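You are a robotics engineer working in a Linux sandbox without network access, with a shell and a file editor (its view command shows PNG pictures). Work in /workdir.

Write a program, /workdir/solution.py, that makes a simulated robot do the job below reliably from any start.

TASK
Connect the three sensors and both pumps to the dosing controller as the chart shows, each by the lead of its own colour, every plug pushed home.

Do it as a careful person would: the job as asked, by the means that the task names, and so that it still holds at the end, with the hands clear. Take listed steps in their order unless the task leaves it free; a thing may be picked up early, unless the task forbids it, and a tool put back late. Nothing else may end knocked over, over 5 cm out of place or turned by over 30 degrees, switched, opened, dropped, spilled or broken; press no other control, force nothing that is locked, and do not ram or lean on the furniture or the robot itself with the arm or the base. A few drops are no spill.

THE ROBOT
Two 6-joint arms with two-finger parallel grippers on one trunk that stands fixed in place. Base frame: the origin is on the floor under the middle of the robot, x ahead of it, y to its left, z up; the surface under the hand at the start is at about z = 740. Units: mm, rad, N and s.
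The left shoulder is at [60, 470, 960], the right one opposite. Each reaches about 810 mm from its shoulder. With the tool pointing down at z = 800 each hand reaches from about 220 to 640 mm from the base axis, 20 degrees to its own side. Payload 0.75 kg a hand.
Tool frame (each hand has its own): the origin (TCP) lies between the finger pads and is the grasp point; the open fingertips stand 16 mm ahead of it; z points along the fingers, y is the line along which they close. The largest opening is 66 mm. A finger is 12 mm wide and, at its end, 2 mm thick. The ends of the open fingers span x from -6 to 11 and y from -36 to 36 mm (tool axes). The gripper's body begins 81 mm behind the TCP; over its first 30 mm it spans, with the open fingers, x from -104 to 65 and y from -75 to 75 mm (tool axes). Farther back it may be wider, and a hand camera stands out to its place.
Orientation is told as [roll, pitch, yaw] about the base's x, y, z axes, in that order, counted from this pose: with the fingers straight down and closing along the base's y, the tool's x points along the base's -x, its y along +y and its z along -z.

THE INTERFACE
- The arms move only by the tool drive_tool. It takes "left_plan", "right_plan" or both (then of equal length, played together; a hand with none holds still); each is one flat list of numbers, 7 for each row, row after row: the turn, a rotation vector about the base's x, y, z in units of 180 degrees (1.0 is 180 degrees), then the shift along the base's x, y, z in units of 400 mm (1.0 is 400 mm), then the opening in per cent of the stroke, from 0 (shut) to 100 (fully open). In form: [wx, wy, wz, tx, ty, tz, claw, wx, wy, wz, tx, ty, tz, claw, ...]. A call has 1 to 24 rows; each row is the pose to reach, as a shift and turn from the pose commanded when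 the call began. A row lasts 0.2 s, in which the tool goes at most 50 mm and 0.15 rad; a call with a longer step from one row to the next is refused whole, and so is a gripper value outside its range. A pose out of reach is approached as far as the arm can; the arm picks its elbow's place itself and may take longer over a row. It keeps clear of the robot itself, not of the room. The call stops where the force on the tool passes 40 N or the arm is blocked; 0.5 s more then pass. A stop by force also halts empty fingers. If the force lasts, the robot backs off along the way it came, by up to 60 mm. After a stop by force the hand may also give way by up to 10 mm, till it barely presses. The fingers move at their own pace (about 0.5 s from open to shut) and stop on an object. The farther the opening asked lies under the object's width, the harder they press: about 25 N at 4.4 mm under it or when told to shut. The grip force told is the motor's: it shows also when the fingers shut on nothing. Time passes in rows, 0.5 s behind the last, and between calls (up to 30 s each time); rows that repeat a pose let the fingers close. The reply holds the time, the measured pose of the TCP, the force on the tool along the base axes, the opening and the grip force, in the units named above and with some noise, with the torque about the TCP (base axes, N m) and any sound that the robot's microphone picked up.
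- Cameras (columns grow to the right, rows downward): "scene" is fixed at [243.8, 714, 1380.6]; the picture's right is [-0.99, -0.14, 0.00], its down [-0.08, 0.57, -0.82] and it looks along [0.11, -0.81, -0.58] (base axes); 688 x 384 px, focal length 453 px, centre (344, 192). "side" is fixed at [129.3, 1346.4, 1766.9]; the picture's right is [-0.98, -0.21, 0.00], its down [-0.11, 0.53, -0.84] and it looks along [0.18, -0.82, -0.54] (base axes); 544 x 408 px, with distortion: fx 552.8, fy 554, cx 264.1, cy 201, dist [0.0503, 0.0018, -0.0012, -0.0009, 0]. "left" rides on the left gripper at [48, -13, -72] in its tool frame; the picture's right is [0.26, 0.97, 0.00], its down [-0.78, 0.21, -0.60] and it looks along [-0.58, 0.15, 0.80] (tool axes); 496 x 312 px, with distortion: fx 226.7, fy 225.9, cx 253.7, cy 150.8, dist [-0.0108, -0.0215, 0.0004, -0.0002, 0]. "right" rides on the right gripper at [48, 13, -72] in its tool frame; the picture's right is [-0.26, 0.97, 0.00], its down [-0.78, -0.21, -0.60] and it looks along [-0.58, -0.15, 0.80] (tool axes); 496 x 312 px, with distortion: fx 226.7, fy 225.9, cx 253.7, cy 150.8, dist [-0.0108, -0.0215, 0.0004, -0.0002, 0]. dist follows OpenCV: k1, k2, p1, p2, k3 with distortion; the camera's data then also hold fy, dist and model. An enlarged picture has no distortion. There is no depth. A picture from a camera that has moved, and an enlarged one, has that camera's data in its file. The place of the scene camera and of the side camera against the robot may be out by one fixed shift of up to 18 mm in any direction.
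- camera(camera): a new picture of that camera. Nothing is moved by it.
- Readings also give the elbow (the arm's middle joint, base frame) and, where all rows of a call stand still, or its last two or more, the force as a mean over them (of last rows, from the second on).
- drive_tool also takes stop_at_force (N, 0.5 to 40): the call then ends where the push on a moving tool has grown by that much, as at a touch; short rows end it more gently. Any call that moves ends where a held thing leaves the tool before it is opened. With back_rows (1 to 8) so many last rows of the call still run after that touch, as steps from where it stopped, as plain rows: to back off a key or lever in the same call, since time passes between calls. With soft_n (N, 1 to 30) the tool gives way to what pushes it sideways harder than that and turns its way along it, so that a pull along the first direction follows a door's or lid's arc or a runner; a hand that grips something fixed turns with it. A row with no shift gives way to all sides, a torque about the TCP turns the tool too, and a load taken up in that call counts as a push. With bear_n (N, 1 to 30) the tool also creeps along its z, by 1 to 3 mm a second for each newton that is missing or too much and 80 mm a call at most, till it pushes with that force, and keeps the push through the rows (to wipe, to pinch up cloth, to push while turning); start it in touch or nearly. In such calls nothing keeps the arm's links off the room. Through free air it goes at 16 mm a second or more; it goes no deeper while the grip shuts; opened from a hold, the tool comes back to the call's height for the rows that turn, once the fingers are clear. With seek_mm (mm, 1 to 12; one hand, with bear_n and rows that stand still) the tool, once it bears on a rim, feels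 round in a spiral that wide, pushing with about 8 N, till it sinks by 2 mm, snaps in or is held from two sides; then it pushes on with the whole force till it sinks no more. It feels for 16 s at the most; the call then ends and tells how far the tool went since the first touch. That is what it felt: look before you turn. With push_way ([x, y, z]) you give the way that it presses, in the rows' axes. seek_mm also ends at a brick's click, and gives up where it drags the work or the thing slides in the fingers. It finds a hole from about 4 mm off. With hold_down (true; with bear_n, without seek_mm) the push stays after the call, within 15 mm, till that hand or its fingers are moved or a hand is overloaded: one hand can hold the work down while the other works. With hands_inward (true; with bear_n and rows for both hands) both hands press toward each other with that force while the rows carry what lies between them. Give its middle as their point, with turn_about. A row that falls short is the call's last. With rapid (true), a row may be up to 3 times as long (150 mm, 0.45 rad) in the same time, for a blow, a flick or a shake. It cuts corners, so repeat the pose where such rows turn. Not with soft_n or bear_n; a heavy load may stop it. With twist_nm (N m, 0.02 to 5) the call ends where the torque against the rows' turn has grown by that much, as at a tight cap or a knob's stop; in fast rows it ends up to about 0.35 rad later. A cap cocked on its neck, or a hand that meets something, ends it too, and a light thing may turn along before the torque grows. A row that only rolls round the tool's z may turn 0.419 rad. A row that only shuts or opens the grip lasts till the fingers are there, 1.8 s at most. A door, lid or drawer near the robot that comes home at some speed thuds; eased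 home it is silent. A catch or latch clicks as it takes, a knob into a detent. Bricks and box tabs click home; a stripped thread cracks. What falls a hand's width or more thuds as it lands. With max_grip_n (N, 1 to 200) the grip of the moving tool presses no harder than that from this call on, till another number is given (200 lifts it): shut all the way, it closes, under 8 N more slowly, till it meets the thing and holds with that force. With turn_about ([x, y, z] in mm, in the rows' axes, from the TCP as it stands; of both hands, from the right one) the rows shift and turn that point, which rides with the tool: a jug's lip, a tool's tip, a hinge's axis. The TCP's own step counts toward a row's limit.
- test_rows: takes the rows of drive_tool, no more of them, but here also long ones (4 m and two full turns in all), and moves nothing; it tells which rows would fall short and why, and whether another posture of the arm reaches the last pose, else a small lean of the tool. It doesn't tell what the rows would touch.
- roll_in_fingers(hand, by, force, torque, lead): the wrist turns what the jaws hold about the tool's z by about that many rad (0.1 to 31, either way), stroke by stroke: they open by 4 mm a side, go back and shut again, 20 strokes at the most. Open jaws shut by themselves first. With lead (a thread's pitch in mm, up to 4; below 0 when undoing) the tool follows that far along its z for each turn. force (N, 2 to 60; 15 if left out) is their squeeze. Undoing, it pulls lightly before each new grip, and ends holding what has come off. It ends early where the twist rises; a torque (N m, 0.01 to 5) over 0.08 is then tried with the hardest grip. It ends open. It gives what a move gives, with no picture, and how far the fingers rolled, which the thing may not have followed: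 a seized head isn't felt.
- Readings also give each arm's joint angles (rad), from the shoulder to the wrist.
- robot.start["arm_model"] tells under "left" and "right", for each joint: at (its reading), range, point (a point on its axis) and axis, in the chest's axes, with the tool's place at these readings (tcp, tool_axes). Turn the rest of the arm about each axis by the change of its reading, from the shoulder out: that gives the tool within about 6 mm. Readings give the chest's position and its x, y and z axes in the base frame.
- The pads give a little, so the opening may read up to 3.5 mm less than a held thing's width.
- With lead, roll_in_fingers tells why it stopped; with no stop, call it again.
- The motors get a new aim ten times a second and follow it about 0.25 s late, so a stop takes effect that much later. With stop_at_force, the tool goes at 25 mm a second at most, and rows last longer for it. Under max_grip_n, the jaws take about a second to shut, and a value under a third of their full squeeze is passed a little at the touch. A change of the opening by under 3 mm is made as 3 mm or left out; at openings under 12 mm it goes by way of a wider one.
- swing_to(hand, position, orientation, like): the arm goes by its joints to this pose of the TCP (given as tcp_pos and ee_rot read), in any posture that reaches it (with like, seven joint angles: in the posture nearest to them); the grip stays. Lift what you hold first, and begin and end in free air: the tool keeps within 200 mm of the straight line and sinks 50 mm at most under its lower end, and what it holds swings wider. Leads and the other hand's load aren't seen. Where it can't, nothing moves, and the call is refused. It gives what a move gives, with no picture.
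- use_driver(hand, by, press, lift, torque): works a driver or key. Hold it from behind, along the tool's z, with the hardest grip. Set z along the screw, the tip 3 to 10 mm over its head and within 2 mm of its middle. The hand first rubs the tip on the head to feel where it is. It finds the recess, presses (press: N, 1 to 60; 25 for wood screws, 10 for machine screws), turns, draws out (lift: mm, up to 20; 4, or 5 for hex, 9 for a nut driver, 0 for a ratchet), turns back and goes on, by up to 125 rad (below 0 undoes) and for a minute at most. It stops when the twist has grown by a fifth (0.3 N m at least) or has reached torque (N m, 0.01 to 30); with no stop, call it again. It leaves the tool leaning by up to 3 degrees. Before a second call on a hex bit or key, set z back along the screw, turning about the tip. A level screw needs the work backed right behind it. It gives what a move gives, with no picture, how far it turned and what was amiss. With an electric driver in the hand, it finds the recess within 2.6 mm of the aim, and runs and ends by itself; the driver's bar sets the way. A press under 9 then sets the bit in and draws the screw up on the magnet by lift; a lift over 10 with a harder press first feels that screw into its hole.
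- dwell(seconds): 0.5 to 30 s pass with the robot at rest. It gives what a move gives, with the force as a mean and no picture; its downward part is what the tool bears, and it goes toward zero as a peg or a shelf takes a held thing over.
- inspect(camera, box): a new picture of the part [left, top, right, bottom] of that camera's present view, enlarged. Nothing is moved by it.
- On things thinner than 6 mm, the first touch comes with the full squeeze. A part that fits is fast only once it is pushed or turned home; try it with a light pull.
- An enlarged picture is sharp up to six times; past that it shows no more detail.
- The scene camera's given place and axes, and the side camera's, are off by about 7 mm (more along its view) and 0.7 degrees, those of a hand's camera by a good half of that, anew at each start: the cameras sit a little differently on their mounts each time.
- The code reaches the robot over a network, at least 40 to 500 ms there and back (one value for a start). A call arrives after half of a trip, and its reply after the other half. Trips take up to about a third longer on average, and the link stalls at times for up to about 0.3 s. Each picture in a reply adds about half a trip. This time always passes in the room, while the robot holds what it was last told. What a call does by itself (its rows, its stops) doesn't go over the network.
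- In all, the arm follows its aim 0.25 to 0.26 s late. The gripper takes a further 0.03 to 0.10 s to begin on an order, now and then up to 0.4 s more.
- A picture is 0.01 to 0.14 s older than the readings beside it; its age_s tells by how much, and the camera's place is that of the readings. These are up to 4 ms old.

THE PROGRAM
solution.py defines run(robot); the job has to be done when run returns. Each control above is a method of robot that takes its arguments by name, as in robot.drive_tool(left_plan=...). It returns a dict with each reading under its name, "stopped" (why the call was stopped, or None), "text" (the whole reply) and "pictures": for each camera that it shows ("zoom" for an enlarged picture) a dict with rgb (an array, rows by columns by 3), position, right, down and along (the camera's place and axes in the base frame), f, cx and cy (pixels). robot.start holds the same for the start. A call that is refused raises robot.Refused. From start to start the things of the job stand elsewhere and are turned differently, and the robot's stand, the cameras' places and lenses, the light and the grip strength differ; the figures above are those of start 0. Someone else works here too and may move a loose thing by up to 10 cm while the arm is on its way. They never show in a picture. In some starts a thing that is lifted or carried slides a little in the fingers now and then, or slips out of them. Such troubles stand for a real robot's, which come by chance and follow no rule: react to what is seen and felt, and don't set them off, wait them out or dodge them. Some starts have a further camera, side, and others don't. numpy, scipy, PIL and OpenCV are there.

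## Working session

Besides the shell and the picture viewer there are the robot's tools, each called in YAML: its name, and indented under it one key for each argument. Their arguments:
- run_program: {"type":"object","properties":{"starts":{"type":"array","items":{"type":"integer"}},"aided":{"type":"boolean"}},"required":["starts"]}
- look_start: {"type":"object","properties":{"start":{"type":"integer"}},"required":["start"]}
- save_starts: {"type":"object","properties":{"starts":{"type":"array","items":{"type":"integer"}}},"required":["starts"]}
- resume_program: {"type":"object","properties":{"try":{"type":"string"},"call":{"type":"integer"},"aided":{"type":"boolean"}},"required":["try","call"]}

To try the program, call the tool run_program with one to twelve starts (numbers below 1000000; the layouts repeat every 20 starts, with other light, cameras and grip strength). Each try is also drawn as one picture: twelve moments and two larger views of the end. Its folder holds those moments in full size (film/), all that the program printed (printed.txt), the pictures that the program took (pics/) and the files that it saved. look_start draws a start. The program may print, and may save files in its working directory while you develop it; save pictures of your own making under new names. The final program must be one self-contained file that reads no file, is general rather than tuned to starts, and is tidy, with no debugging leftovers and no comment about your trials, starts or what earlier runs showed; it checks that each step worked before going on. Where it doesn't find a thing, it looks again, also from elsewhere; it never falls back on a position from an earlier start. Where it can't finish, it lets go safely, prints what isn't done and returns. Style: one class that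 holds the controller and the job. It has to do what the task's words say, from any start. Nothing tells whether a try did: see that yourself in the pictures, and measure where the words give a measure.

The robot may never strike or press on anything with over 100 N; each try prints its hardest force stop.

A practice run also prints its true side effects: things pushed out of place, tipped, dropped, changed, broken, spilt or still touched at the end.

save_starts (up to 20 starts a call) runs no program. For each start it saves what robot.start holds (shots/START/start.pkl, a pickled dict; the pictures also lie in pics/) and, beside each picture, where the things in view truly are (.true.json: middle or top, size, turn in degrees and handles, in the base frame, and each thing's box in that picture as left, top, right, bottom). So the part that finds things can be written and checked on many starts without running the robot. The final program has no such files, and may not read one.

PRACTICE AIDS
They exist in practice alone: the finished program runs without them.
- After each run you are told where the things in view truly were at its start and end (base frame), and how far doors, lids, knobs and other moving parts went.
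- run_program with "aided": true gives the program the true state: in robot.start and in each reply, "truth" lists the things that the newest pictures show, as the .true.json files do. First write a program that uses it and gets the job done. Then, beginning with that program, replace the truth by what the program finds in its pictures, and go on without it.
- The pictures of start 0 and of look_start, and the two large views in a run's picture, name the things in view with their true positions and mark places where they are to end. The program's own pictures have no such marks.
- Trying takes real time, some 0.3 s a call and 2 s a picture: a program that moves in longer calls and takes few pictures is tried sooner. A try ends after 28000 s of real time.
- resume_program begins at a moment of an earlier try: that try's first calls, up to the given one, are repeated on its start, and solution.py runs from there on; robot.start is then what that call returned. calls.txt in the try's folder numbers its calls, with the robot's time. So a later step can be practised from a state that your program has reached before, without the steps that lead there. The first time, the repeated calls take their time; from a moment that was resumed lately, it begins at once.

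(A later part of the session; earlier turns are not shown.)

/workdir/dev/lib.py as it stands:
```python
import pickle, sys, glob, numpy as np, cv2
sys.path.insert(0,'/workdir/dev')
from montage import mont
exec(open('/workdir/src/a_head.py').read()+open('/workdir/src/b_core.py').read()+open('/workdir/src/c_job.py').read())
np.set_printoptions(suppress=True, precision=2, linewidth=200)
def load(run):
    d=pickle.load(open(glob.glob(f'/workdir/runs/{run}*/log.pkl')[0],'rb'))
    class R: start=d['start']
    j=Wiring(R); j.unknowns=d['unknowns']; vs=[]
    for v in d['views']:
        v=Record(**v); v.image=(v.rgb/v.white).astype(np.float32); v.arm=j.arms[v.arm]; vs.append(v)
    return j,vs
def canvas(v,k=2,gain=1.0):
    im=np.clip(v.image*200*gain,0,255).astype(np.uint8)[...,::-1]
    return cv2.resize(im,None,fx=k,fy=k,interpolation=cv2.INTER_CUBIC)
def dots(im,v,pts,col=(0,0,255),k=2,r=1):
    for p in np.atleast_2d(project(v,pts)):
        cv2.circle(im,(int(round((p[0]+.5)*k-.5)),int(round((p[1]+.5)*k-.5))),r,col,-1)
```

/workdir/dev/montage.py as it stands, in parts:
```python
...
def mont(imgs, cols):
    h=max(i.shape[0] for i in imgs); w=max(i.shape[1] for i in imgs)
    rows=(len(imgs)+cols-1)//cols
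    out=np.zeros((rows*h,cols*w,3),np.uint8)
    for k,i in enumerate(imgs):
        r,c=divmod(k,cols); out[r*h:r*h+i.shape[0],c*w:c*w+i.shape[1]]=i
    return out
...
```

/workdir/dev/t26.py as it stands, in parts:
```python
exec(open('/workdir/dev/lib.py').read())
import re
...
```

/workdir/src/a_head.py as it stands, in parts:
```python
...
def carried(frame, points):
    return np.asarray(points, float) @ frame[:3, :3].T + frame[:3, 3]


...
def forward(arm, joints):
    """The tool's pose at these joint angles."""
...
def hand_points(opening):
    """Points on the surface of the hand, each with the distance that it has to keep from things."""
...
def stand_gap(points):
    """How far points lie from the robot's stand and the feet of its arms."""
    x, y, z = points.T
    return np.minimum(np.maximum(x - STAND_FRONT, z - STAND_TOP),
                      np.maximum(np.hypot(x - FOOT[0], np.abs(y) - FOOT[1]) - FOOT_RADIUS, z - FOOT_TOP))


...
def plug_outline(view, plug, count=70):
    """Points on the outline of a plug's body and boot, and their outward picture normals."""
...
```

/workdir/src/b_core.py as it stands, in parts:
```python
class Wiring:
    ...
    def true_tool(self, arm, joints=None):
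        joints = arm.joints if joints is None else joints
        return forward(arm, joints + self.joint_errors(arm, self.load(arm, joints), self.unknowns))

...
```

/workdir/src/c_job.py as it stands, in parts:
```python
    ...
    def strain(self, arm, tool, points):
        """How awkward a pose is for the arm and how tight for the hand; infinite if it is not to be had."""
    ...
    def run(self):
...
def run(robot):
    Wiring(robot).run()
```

View /workdir/dev/m.png

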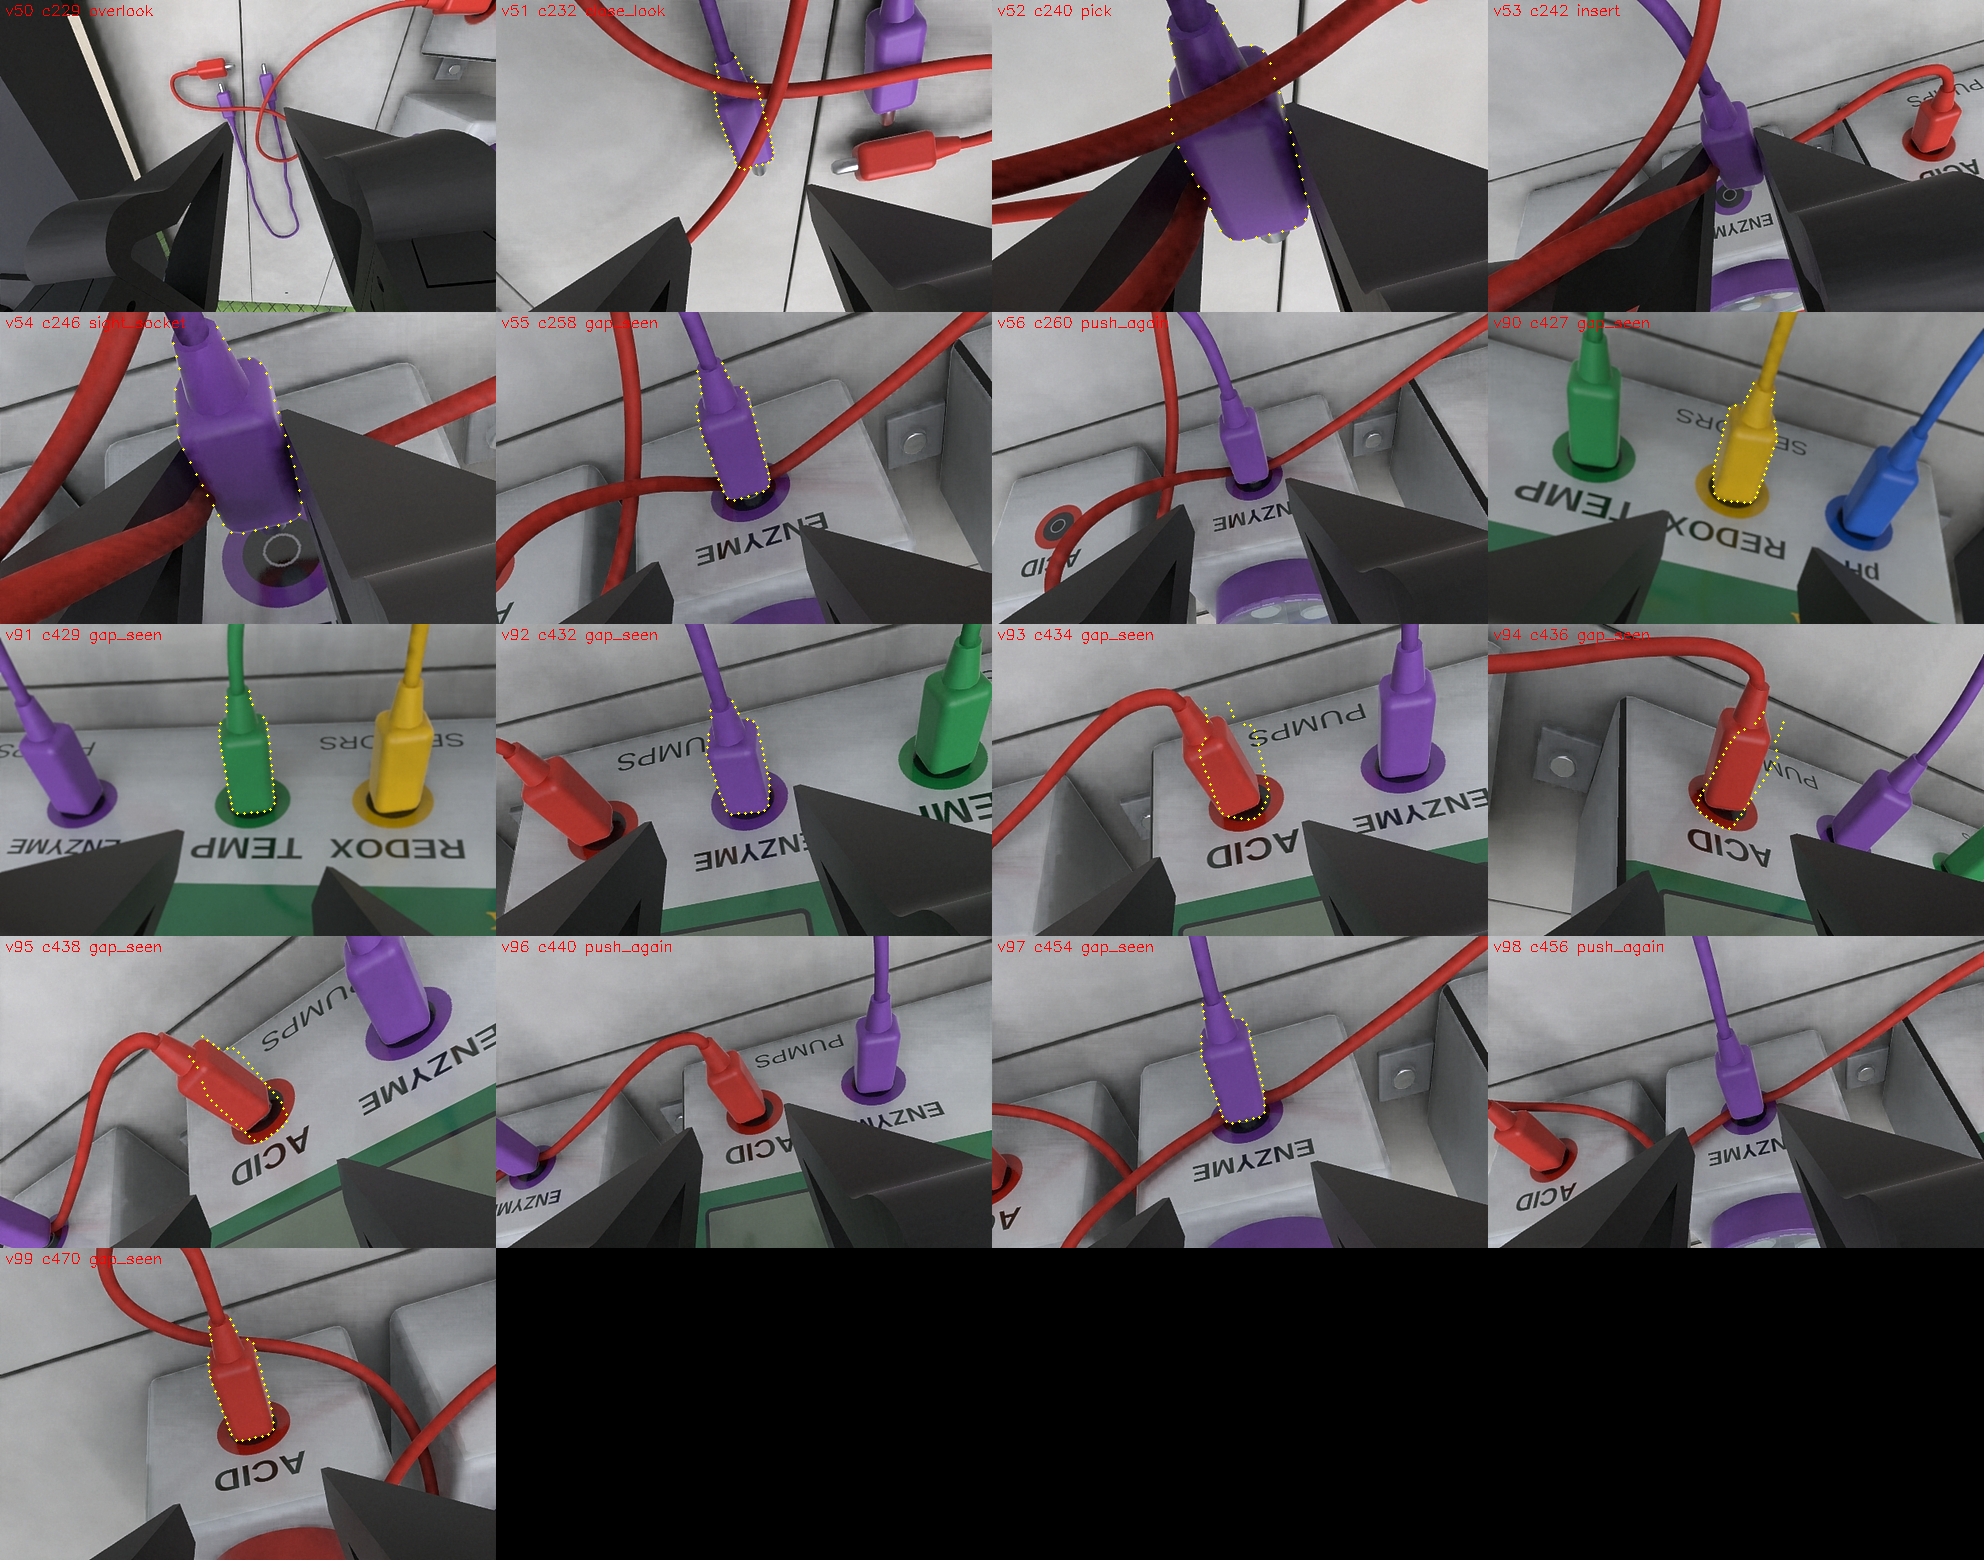

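View /workdir/runs/015_start17/film.png

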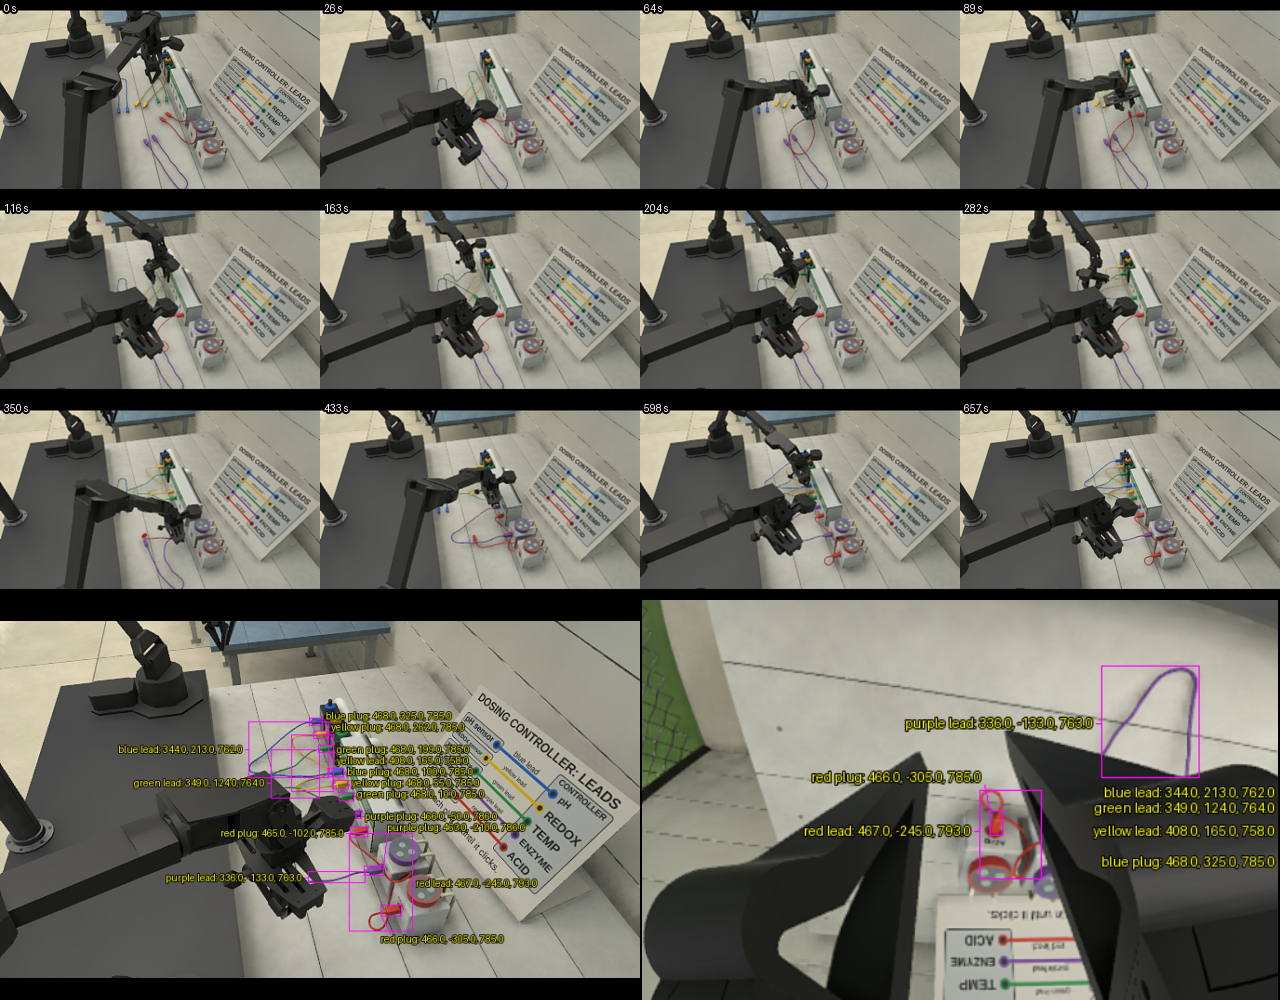

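```bash
cd /workdir && p(){ awk "/^PLAN c$2 /{f=1} f&&/$3/{print;exit} f" runs/015_start$1/dbg.txt | grep -v '^    move' | grep -v rings | cut -c1-125; echo; }; p 14 129 SHED; p 14 271 SHED; p 17 79 SHED; p 10 65 SHED; p 17 62 LAY; p 4 150 LAY; awk '/^PLAN c216/,/LAY/' runs/015_start15/dbg.txt | cut -c1-150; awk '/^PLAN c322/,/TUG/' runs/015_start7/dbg.txt | cut -c1-130 | grep -v table
```

```text
PLAN c129 t172.1 grc left gr(387,-30,746 h-88 q1.00 c0.0*) lean 0 tilt 22 cost 2.3
  close v33 gr(387,-31,746 h-88 q1.00 c0.0*) 0 28
  jaws 0 -> 13.0 28.7
  held v34 q0.77 n1 change [-3.2 -0.4  3.5] [-1.3 -1.1 -0.1]
 INSERT c140 grc roll -30
  held v36 q0.71 n1 change [-0.3 -0.   0.2] [0.7 1.4 0.2]
  push from [-0.9 -0.4  1.5] aim [0.  0.3]
   press c148 f0 want [3.5 0.  0.3] tip [ 1.8 -0.5 -0.3] F [-14.2, 17.0, 4.6]
   press c149 f6g want [4.8 0.  0.3] tip [ 4.3 -0.3 -0.1] F [-12.0, 9.5, 5.4]
   press c150 f6g want [7.3 0.  0.3] tip [ 7.  -0.4 -0.3] F [-14.6, 14.0, 3.8]
   press c151 f6g want [10.   0.   0.3] tip [ 8.3 -0.4 -0.1] F [-17.2, 14.5, 4.4]
   press c152 f6g want [11.3  0.   0.3] tip [ 8.6 -0.5 -0.2] F [-20.2, 19.4, 5.4]
   press c153 f17g want [10.1  0.   0.3] tip [ 9.5 -0.9 -0.3] F [-16.4, 7.4, 6.6]
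   press c154 f21g want [11.   0.   0.3] tip [10.3 -0.5 -0.5] F [-23.6, 12.9, 6.4]
   press c155 f25g want [11.8  0.   0.3] tip [10.5 -0.7 -0.5] F [-31.5, 18.0, 5.8]
  PUSH False
 SHED c157

PLAN c271 t368.5 blc left bl(213,39,746 h-128 q1.00 c0.0*) lean -8 tilt 22 cost 1.6
  close v59 bl(212,39,746 h-128 q1.00 c0.0*) 0 28
  jaws 0 -> 13.0 28.7
  held v60 q0.83 n1 change [-0.9 -0.2  1.6] [0.3 0.1 1. ]
 INSERT c281 blc roll 0
  held v62 q0.74 n1 change [ 0.2  0.1 -0.3] [ 0.  -0.9 -0.7]
  push from [-2.4  0.4  0.7] aim [0.  0.3]
   press c289 f0 want [3.5 0.  0.3] tip [ 3.1  0.5 -0.1] F [-11.6, 14.2, 1.3]
   press c290 f6g want [6.1 0.  0.3] tip [ 5.5  0.2 -0.1] F [-17.4, 16.8, 2.8]
   press c291 f6g want [8.5 0.  0.3] tip [ 7.2  0.6 -0.2] F [-15.8, 13.6, 1.8]
   press c292 f6g want [10.2  0.   0.3] tip [ 8.8  0.4 -0.3] F [-18.4, 15.5, 3.9]
   press c293 f13g want [10.3  0.   0.3] tip [ 9.6  0.2 -0.2] F [-19.9, 12.9, 2.8]
   press c294 f17g want [11.1  0.   0.3] tip [10.   0.2 -0.3] F [-22.9, 13.0, 2.7]
   press c295 f21g want [11.5  0.   0.3] tip [10.8  0.3 -0.3] F [-28.9, 16.5, 3.4]
   press c296 f25g want [12.3  0.   0.3] tip [11.3  0.2 -0.3] F [-27.3, 11.7, 3.4]
  PUSH False
 SHED c298

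PLAN c79 t115.8 grd left gr(447,45,745 h-99 q1.00 c0.0*) lean 32 tilt 12 cost 9.6
  close v24 gr(448,45,746 h-100 q1.00 c0.0*) 0 28
  jaws 0 -> 15.1 33.4
  held v25 q0.54 n30 change [-0.6 -1.8  0.8] [22.1  8.9  2.6]
 INSERT c89 grd roll 0
  held v27 q0.51 n30 change [ 0.   0.2 -0.3] [ 0.4 -0.3  0.1]
  push from [-2.1  0.6 -0.6] aim [0.  0.3]
   press c97 f0 want [3.5 0.  0.3] tip [ 0.5  0.6 -1.7] F [-12.7, 8.5, 2.0]
   press c98 f0 want [3.5 0.  0.3] tip [ 1.5  0.  -1.3] F [-2.7, -0.4, -4.6]
   press c99 f6g want [4.5 0.  0.3] tip [ 2.5 -0.4 -0.4] F [-14.5, 5.6, 6.0]
   press c100 f3 want [4.5 0.2 0.6] tip [ 4.9 -0.5  0.6] F [-10.2, 1.6, 0.8]
   press c101 f10g want [7.9 0.  0.3] tip [ 5.9 -0.7  0.9] F [-19.1, 6.3, 7.7]
   press c102 f10g want [8.9 0.  0.3] tip [ 6.  -0.8  0.8] F [-23.4, 8.6, 7.7]
   press c103 f14g want [9.  0.  0.3] tip [ 6.3 -1.   0.8] F [-29.4, 12.3, 8.2]
   press c104 f18g want [9.3 0.  0.3] tip [ 7.  -1.2  0.7] F [-32.3, 14.0, 8.2]
  PUSH False
 SHED c106

PLAN c65 t94.2 grd left gr(467,112,748 h-120 q1.00 c0.0*) lean 24 tilt 12 cost 6.8
  close v21 gr(468,110,747 h-120 q1.00 c0.0*) 0 28
  jaws 0 -> 16.0 26.2
  held v22 q0.66 n30 change [-3.   0.8 -1.4] [43.6  2.7  1.4]
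 INSERT c75 grd roll 0
  held v24 q0.68 n30 change [ 0.3  0.2 -0.3] [ 0.7 -0.6 -0.3]
  push from [-3.  -1.2  0.9] aim [0.  0.3]
   press c83 f0 want [3.5 0.  0.3] tip [ 0.2 -1.7 -0.9] F [-18.6, 10.1, 2.0]
   press c84 f0 want [3.5 0.  0.3] tip [ 0.3 -1.7 -0.8] F [-19.5, 10.2, 3.4]
   press c85 f0 want [5.5 0.8 0.9] tip [ 0.7 -2.  -1.8] F [-24.2, 13.6, 5.4]
   press c86 f0 want [7.5 1.  1.4] tip [ 0.8 -2.3 -1.6] F [-12.0, 3.2, -4.2]
  PUSH False
 SHED c88

PLAN c62 t86.1 red right re(437,-53,746 h86 q1.00 c0.0*) lean -16 tilt 12 cost 6.5
  close v21 re(436,-52,748 h86 q1.00 c0.0*) 0 28
  jaws 0 -> 12.9 33.0
  held v22 q0.75 n1 change [-0.2  0.1  0.9] [-0.1  1.7  0.1]
 LAY c71 red

PLAN c150 t241.0 grd left gr(416,-6,747 h-127 q1.00 c0.0*) lean 16 tilt 12 cost 5.9
  close v39 gr(415,-5,747 h-127 q1.00 c0.0*) 0 28
  jaws 0 -> 12.9 33.3
  held v40 q0.88 n1 change [-2.3  0.2  2.5] [ 1.2 -3.2  0.7]
 LAY c160 grd

PLAN c216 t391.1 yed left ye(342,50,746 h-80 q0.85 c0.2*) lean 0 tilt 22 cost 0.9
    move left c217 t395.5 to [341.1  54.2 806. ] err [-2.   2.1 -1.3] [ 0.   0.7 -0.2] F [9.5, -11.4, -6.1] 
  close v50 ye(343,49,746 h-80 q0.85 c0.9*) -6 21
    move left c219 t397.8 to [341.   59.  787.6] err [-0.2 -1.1  1.1] [-0.5 -0.1 -0.6] F [0.5, -3.1, 5.1] 
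    move left c220 t399.2 to [341.   59.  773.6] err [ 0.4 -0.8  1.4] [ 0.2 -0.3 -0. ] F [-6.5, 10.3, 5.9] 
    move left c221 t401.0 to [341.   59.  764.6] err [ 0.3 -3.5  4.4] [-0.8 -0.3  0. ] F [-1.2, 0.4, 7.9] 
    move left c222 t402.7 to [341.   59.  757.6] err [ 1.1 -0.5  1.8] [-0.5 -0.2  0.1] F [3.0, -4.3, 6.7] 
    move left c223 t404.1 to [341.   59.  757.6] err [ 1.1 -0.4  1.4] [-0.1 -0.  -0.2] F [-6.4, 8.1, 9.1] 
  jaws 0 -> 12.9 28.7
    move left c225 t408.7 to [342.5  59.  827.6] err [ 1.8  5.  -8.3] [1.3 0.1 0.4] F [2.4, 0.0, -8.7] via
  held v51 q0.49 n30 change [5.1 0.4 2.8] [ 0.   5.1 -0.6]
 INSERT c226 yed roll 0
  !! c227 t412.7 ['stopped in row 10 (left hand): the force on the tool passed its limit at 40 N (the readings are from after the stop); the commanded
XX c227 t412.7 move: the arm was stopped: stopped in row 10 (left hand): the force on the tool passed its limit at 40 N (the readings are from after t
    move left c228 t414.3 to [410.5 166.5 835.9] err [-0.1 -0.7  0.7] [0.1 0.2 0.2] F [1.0, -4.8, -4.7] via
 LAY c228 yed
PLAN c322 t407.5 bld left bl(309,134,746 h-86 q0.58 c1.0*) lean 0 tilt 22 cost 1.4
    move left c323 t410.0 to [309.1 137.5 806. ] err [-0.2  3.5  1.5] [-0.   0.3 -0.8] F [8.1, -8.3, -5.3] 
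  close v70 bl(310,132,747 h-87 q0.58 c0.3*) -6 28
    move left c325 t411.4 to [309.9 142.4 788.2] err [-1.1  1.2 -1.3] [ 0.1 -0.  -0.1] F [1.7, -1.7, 6.1] 
    move left c326 t412.4 to [309.9 142.4 774.2] err [ 2.6 -3.5  2.4] [-0.5 -0.3  0.2] F [-6.0, 6.5, 6.6] 
    move left c327 t413.3 to [309.9 142.4 774.2] err [ 0.6  0.8 -0.3] [ 0.3 -0.   0.3] F [5.2, -4.0, 2.5] 
    move left c328 t414.5 to [309.9 142.4 765.2] err [2.5 0.3 2. ] [-0.1 -0.4  0.4] F [3.8, -0.9, 6.6] 
    move left c329 t415.7 to [309.9 142.4 758.2] err [ 3.  -2.1  2.4] [-0.2 -0.4 -0.3] F [-7.1, 11.3, 12.1] 
    move left c330 t416.9 to [309.9 142.4 758.2] err [ 2.8 -2.5  2.4] [-0.7 -0.5 -0. ] F [5.0, -2.7, 11.1] 
  jaws 0 -> 3.2 33.4
XX c331 t418.2 pick: the fingers hold 3.2 mm, not a plug
  jaws 30 -> 28.5 0.1
    move left c333 t421.6 to [314.8 152.6 812.4] err [-2.2  1.2 -3.5] [0.7 0.8 0.2] F [1.8, -1.5, -7.2] via
    move left c334 t423.9 to [304.6 132.1 883.7] err [-1.4 -1.2 -5.6] [ 0.3 -0.9  0.8] F [-6.7, 11.6, -1.2] 
PLAN c335 t423.9 bld left bl(309,106,746 h-95 q0.62 c0.3*) lean 0 tilt 32 cost 1.8
    move left c336 t427.4 to [309.2 111.6 805.6] err [-1.3  2.5 -1.1] [ 0.3  1.2 -0.8] F [8.7, -8.4, -6.8] 
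  close v72 bl(309,104,746 h-96 q0.62 c0.3*) -6 28
    move left c338 t428.7 to [310.3 115.6 787.6] err [-1.5  2.  -0.1] [ 0.4 -0.1 -0.1] F [-0.1, 1.4, 4.2] 
    move left c339 t429.7 to [310.3 115.6 773.6] err [-0.2 -1.1 -0.4] [ 0.2  0.1 -0.3] F [-5.6, 5.8, 7.0] 
    move left c340 t431.1 to [310.3 115.6 764.6] err [ 0.7 -1.   0.6] [-0.3 -0.3 -0.1] F [2.8, -2.0, 2.5] 
    move left c341 t432.3 to [310.3 115.6 757.6] err [-0.1  0.4  2. ] [-0.  -0.   0.1] F [-7.4, 11.1, 13.1] 
    move left c342 t433.3 to [310.3 115.6 757.6] err [0.2 0.3 2. ] [-0.  -0.   0.1] F [-10.0, 12.0, 16.8] 
  jaws 0 -> 12.8 32.7
    move left c344 t437.0 to [316.4 115.6 827.6] err [ 0.8 -1.8  0.1] [-0.5  0.2  0.1] F [-2.3, -0.8, -9.4] via
XX c345 t437.0 measure_held: the plug can't be made out between the fingers
    move left c346 t439.2 to [317.2 113.8 827.7] err [ 1.3 -2.2  2.8] [-0.5 -0.1 -0.2] F [-4.6, 3.4, -3.7] via
 LAY c346 bld
    move left c348 t445.5 to [394.4 198.7 817.6] err [ -5.2 -11.6  -2.8] [-1.2 -0.  -1.8] F [1.8, -1.9, 4.1] 
    move left c349 t447.1 to [394.4 198.7 774.6] err [-1.8  3.5 -2.6] [ 0.   0.3 -0.2] F [1.5, -3.3, 5.5] 
    move left c350 t448.3 to [394.4 198.7 763.6] err [-2.2  4.7 -2.1] [0.3 0.5 0.3] F [-5.1, 6.1, 6.8] 
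  jaws 30 -> 29.5 0.1
    move left c352 t451.6 to [376.6 195.3 811.6] err [-2.1 -1.2 -0.3] [-0.2  0.3 -0.1] F [5.4, -6.2, -7.7] via
    move left c353 t454.2 to [406.5 198.9 885.3] err [ 2.9 -3.1  2.9] [-1.6 -0.5  0.2] F [-0.9, -0.6, -7.9] 
PLAN c354 t454.2 bld left bl(407,195,747 h29 q1.00 c0.0*) lean 0 tilt 12 cost 2.5
 TUG c354 bl(407,195,747 h29 q1.00 c0.0*)
```

```bash
cd /workdir && cat > dev/show.py <<'E'
exec(open('/workdir/dev/lib.py').read())
ims=[]
for a in sys.argv[1:]:
    if 'start' in a: run=a; j,vs=load(run+'/' if 0 else run); continue
    if a[0]=='c':
        lo,_,hi=a[1:].partition('-'); sel=[v for v in vs if int(lo)<=v.call<=int(hi or lo)]
    else: sel=[vs[int(a)]]
    for v in sel:
        im=canvas(v,1,1.15)
        if hasattr(v,'plug'): dots(im,v,plug_outline(v,v.plug,40)[0],(0,255,255),1,1)
        cv2.putText(im,f'{run[4:]} v{v.n} c{v.call} {v.kind}',(5,15),0,0.5,(0,0,255)); ims.append(im)
out=mont(ims,3 if len(ims)<10 else 4)
if out.shape[1]>1600: out=cv2.resize(out,None,fx=.8,fy=.8,interpolation=cv2.INTER_AREA)
cv2.imwrite('/workdir/dev/m.png',out)
E
sed -i "s#glob.glob(f'/workdir/runs/{run}\*/log.pkl')\[0\]#sorted(glob.glob(f'/workdir/runs/{run}*/log.pkl'),key=len)[0]#" dev/lib.py
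python3 dev/show.py 015_start17 25 27 015_start10 22 24 015_start15 49 50 51 015_start7 69 70 72 73 015_start10 c343-346
```

```text
(no output)
```

View /workdir/dev/m.png

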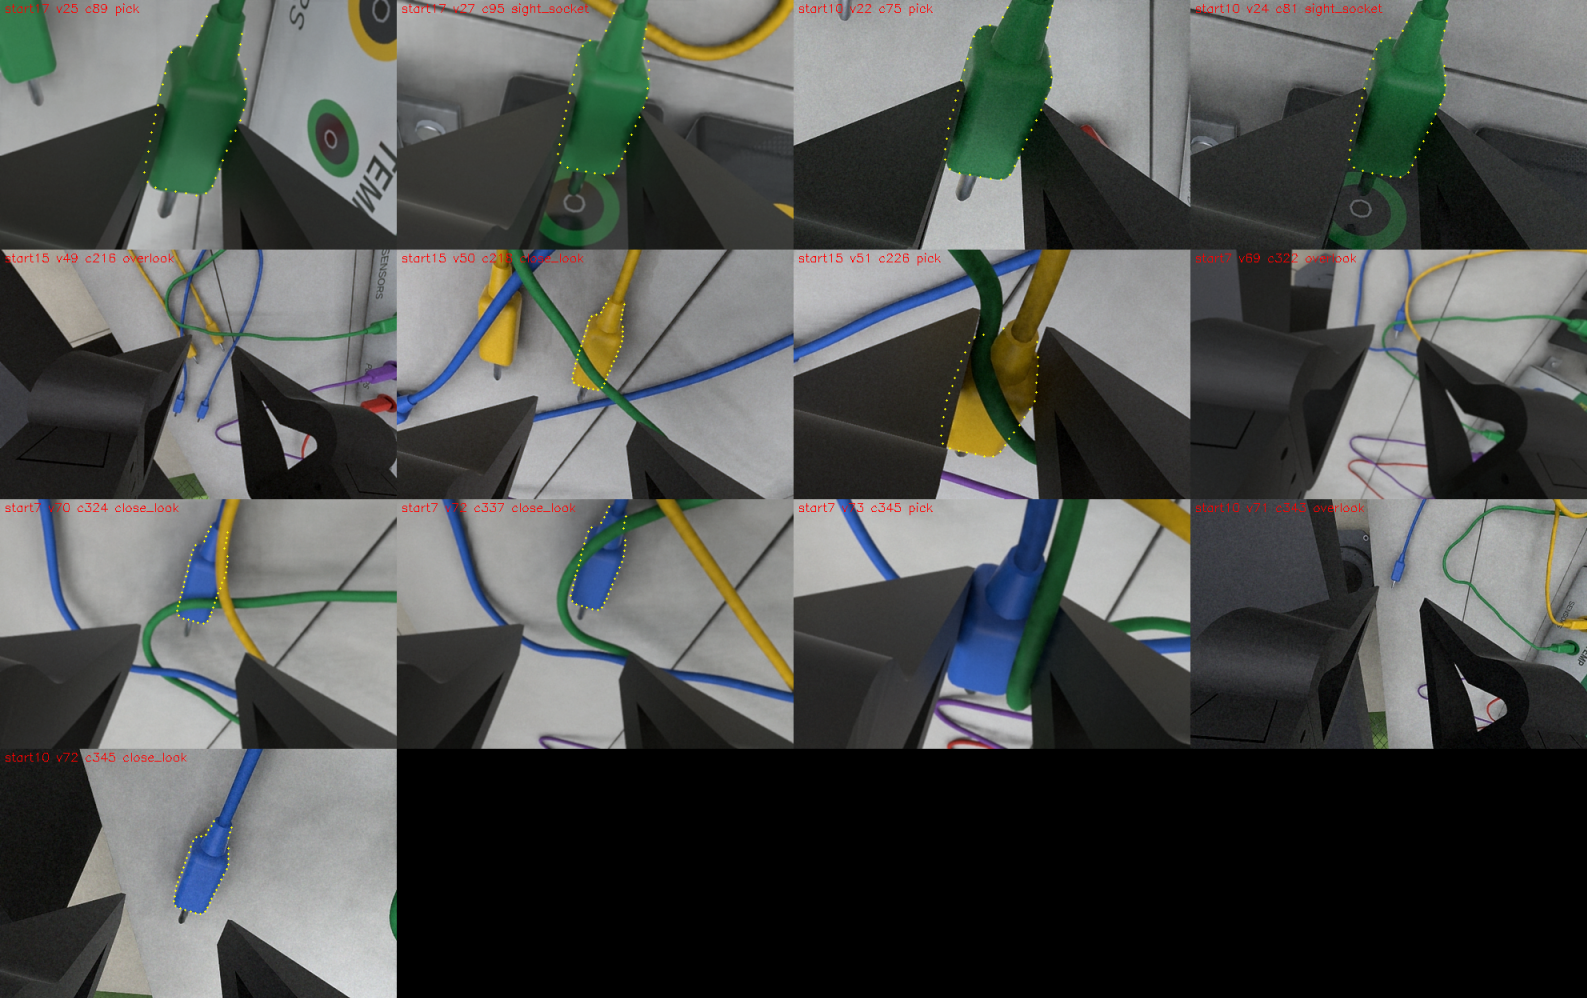

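```bash
cd /workdir && awk '/^ TUG c354/{f=1} f&&/^PLAN/{print;exit} f' runs/015_start7/dbg.txt | cut -c1-140; awk '/^PLAN c343/{f=1} f&&/^XX/{print;exit} f' runs/015_start10/dbg.txt | cut -c1-140; python3 dev/show.py 015_start7 c352-366; grep -h -A8 '^ TUG' runs/014_start1*/dbg.txt | grep -E 'TUG|tug' ; grep -h 'jaws 0 -> [0-9]\.' runs/01[45]*/dbg.txt; for f in runs/01[45]*/dbg.txt; do awk '/push from/{s=0} /snap/{s=1} /PUSH True/{if(!s) print FILENAME, prev} {prev=$0}' $f; done | cut -c1-140
```

```text
 TUG c354 bl(407,195,747 h29 q1.00 c0.0*)
    move left c355 t456.2 to [306.8 125.4 953.3] err [-2.9  2.2 -2.1] [ 0.9  0.4 -0.2] F [0.1, -0.5, -7.6] 
  table v75 bl(407,195,747 h29 q1.00 c0.0*)
  tug left [358.6 166.3 754.5] to [298.6 136.3 754.5] length 56
    move left c357 t458.7 to [358.6 166.3 802.5] err [0.7 0.4 2.2] [ 0.  -0.4 -0.3] F [2.5, -2.4, 4.7] 
    move left c358 t459.7 to [358.6 166.3 784.5] err [-0.   0.2 -0.4] [-0.  -0.2  0.2] F [1.1, -1.7, 5.1] 
    move left c359 t460.7 to [358.6 166.3 770.5] err [ 0.1  0.2 -1.2] [-0.1 -0.   0.3] F [0.5, -0.6, 4.6] 
    move left c360 t461.9 to [358.6 166.3 761.5] err [-1.3  0.6 -1.9] [0.4 0.4 0.2] F [-6.3, 7.8, 5.2] 
    move left c361 t463.1 to [358.6 166.3 754.5] err [ 0.1 -0.7  3.2] [ 0.1 -0.   0.1] F [-2.0, 2.4, 14.9] 
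    move left c362 t464.1 to [358.6 166.3 754.5] err [ 0.2 -0.6  3.2] [ 0.  -0.1  0.1] F [0.2, 2.1, 21.1] 
  jaws 0 -> 1.0 33.1
XX c363 t465.5 tug: the fingers missed the cord
  jaws 30 -> 29.5 0.1
    move left c365 t468.8 to [360.3 162.7 813.1] err [ 2.  -4.1 -0.2] [-0.3 -0.4 -0. ] F [-0.9, 1.0, -7.7] via
    move left c366 t470.3 to [409.7 189.9 884.1] err [ 1.5 -3.1  1.4] [-1.3 -0.5 -0.6] F [-2.1, -0.4, -6.1] 
  table v76 bl(407,195,747 h33 q1.00 c0.0*)
PLAN c367 t470.3 bld left bl(407,195,747 h33 q1.00 c0.0*) lean 0 tilt 12 cost 2.5
PLAN c343 t483.1 blc left bl(245,133,746 h-108 q1.00 c0.0*) lean 0 tilt 22 cost 1.4
    move left c344 t485.7 to [245.8 136.3 805.6] err [ -4.3   6.9 -12.9] [ 2.2  1.8 -0.9] F [2.0, -3.1, 5.4] 
  close v72 bl(244,132,747 h-109 q1.00 c0.0*) 0 28
    move left c346 t487.0 to [245.4 135.8 788.9] err [0.6 0.1 0.9] [-0.1 -0.   0.1] F [3.1, -2.8, 5.5] 
    move left c347 t488.0 to [245.4 135.8 774.9] err [ 0.6 -0.3  0.5] [-0.2 -0.1  0.1] F [2.1, -2.2, 4.5] 
    move left c348 t489.3 to [245.4 135.8 765.9] err [0.6 1.2 0.2] [0.5 0.2 0. ] F [-5.3, 8.4, 5.3] 
    move left c349 t490.1 to [245.4 135.8 758.9] err [0.9 0.9 7.3] [0.5 0.1 0.1] F [-4.9, 8.6, 5.4] 
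    move left c350 t490.9 to [245.4 135.8 758.9] err [1.1 0.6 7.4] [0.5 0.1 0.1] F [-4.1, 6.5, 5.4] 
XX c350 t490.9 pick: something is in the way of the fingers
 TUG c493 re(460,100,746 h83 q1.00 c0.0*)
  tug left [450.5  45.5 755.9] to [360.5  15.5 755.9] length 56
 TUG c304 bl(171,-75,746 h-114 q0.73 c0.0*)
  tug right [228.9  28.5 754.5] to [348.9  28.5 754.5] length 120
  jaws 0 -> 2.6 26.8
  jaws 0 -> 2.0 26.5
  jaws 0 -> 3.2 33.4
  jaws 0 -> 1.0 33.1
runs/014_start13/dbg.txt    press c473 f17g want [11.  0.  0.] tip [ 9.7 -0.5  0. ] F [-25.7, -11.3, 6.0]
runs/015_start10/dbg.txt    press c338 f25g want [15.2  0.   0. ] tip [13.9  0.8 -0. ] F [-32.0, 6.2, 7.1]
runs/015_start15/dbg.txt    press c380 f17g want [15.2  0.   0. ] tip [13.9  0.4  0. ] F [-26.1, 17.2, 5.4]
runs/015_start17/dbg.txt    press c254 f21g want [11.1  0.   0.3] tip [9.9 0.1 0.1] F [-28.7, -4.4, 5.9]
```

```bash
cd /workdir && cat > dev/t28.py <<'E'
exec(open('/workdir/dev/lib.py').read())
d=pickle.load(open('/workdir/runs/015_start10/log.pkl','rb')); j,vs=load('015_start10'); j.row_found=True
for r in d['drives']:
    if 346<=r['call']<=350 or 356<=r['call']<=362:
        arm=j.arms[r['arm']]; pts=hand_points(28)[:,:3]
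        g=[stand_gap(carried(forward(arm,q),pts)) for q in (r['joints'],r['command'])]
        t=j.true_tool(arm,r['joints'])
        print(r['call'],forward(arm,r['joints'])[:3,3],forward(arm,r['command'])[:3,3],[round(x.min(),1) for x in g],pts[g[1].argmin()],'true',stand_gap(carried(t,pts)).min().round(1), 'strain',j.strain(arm,t,hand_points(28)), [l for l in r['reply']['text'].split('\n') if not l.startswith(('t:','left','right','chest'))])
E
python3 dev/t28.py; grep -A1 'XX c350' runs/015_start10/dbg.txt | head -1; grep PLAN runs/015_start10/dbg.txt | tail -1
```

```text
346 [243.57 131.61 786.94] [241.17 130.97 780.61] [np.float64(29.0), np.float64(22.4)] [ 28. -70. -81.] true 34.4 strain 0.0 []
347 [243.37 131.6  772.45] [241.38 130.19 766.55] [np.float64(24.4), np.float64(17.5)] [  0. -70. -81.] true 27.3 strain 0.013095432683867298 []
348 [243.27 133.2  763.04] [244.58 125.35 760.09] [np.float64(16.5), np.float64(14.9)] [  0. -70. -81.] true 22.0 strain 0.285204072819772 []
349 [243.57 132.9  763.14] [239.36 131.75 749.24] [np.float64(16.6), np.float64(9.8)] [-28. -70. -81.] true 22.0 strain 0.26540913665159815 []
350 [243.77 132.5  763.34] [238.63 132.2  744.2 ] [np.float64(16.8), np.float64(4.6)] [-28. -70. -81.] true 22.2 strain 0.232419615273385 []
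357 [247.4  136.6  783.46] [244.29 134.38 764.2 ] [np.float64(40.4), np.float64(28.4)] [  0. -70. -81.] true 43.6 strain 0.0 []
358 [245.7  138.09 768.76] [237.66 141.24 747.25] [np.float64(31.6), np.float64(17.6)] [-28. -70. -81.] true 35.8 strain 0.0 []
359 [244.3  134.79 769.66] [239.58 134.33 751.85] [np.float64(31.4), np.float64(22.0)] [-28. -70. -81.] true 35.8 strain 0.0 []
360 [245.7  135.89 762.36] [237.87 140.76 739.94] [np.float64(32.1), np.float64(15.1)] [-28. -70. -81.] true 36.5 strain 0.0 []
361 [243.91 137.99 755.36] [234.56 141.65 731.96] [np.float64(25.6), np.float64(12.0)] [-28. -70. -81.] true 33.9 strain 0.0 []
362 [244.01 137.79 755.26] [234.58 141.54 732.02] [np.float64(25.5), np.float64(12.1)] [-28. -70. -81.] true 33.8 strain 0.0 []
XX c350 t490.9 pick: something is in the way of the fingers
PLAN c354 t496.5 blc left bl(244,133,746 h-108 q1.00 c0.0*) lean -8 tilt 32 cost 2.0
```

```bash
cd /workdir; ls; wc -l src/*.py dev/debug.py; cat dev/build.sh
```

```text
__pycache__
dev
pics
runs
shots
solution.py
src
src_v1
src_v2
start0
  537 src/a_head.py
  299 src/b_core.py
  667 src/c_job.py
   95 dev/debug.py
 1598 total
#!/bin/bash
cd /workdir; cat src/a_head.py > solution.py; printf '\n\n' >> solution.py; cat src/b_core.py src/c_job.py >> solution.py
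if [ "$1" != final ]; then cat dev/debug.py >> solution.py; fi
if [ -n "$2" ]; then echo "RESUME = ('$1', $2)" >> solution.py; fi
python3 -m py_compile solution.py
```

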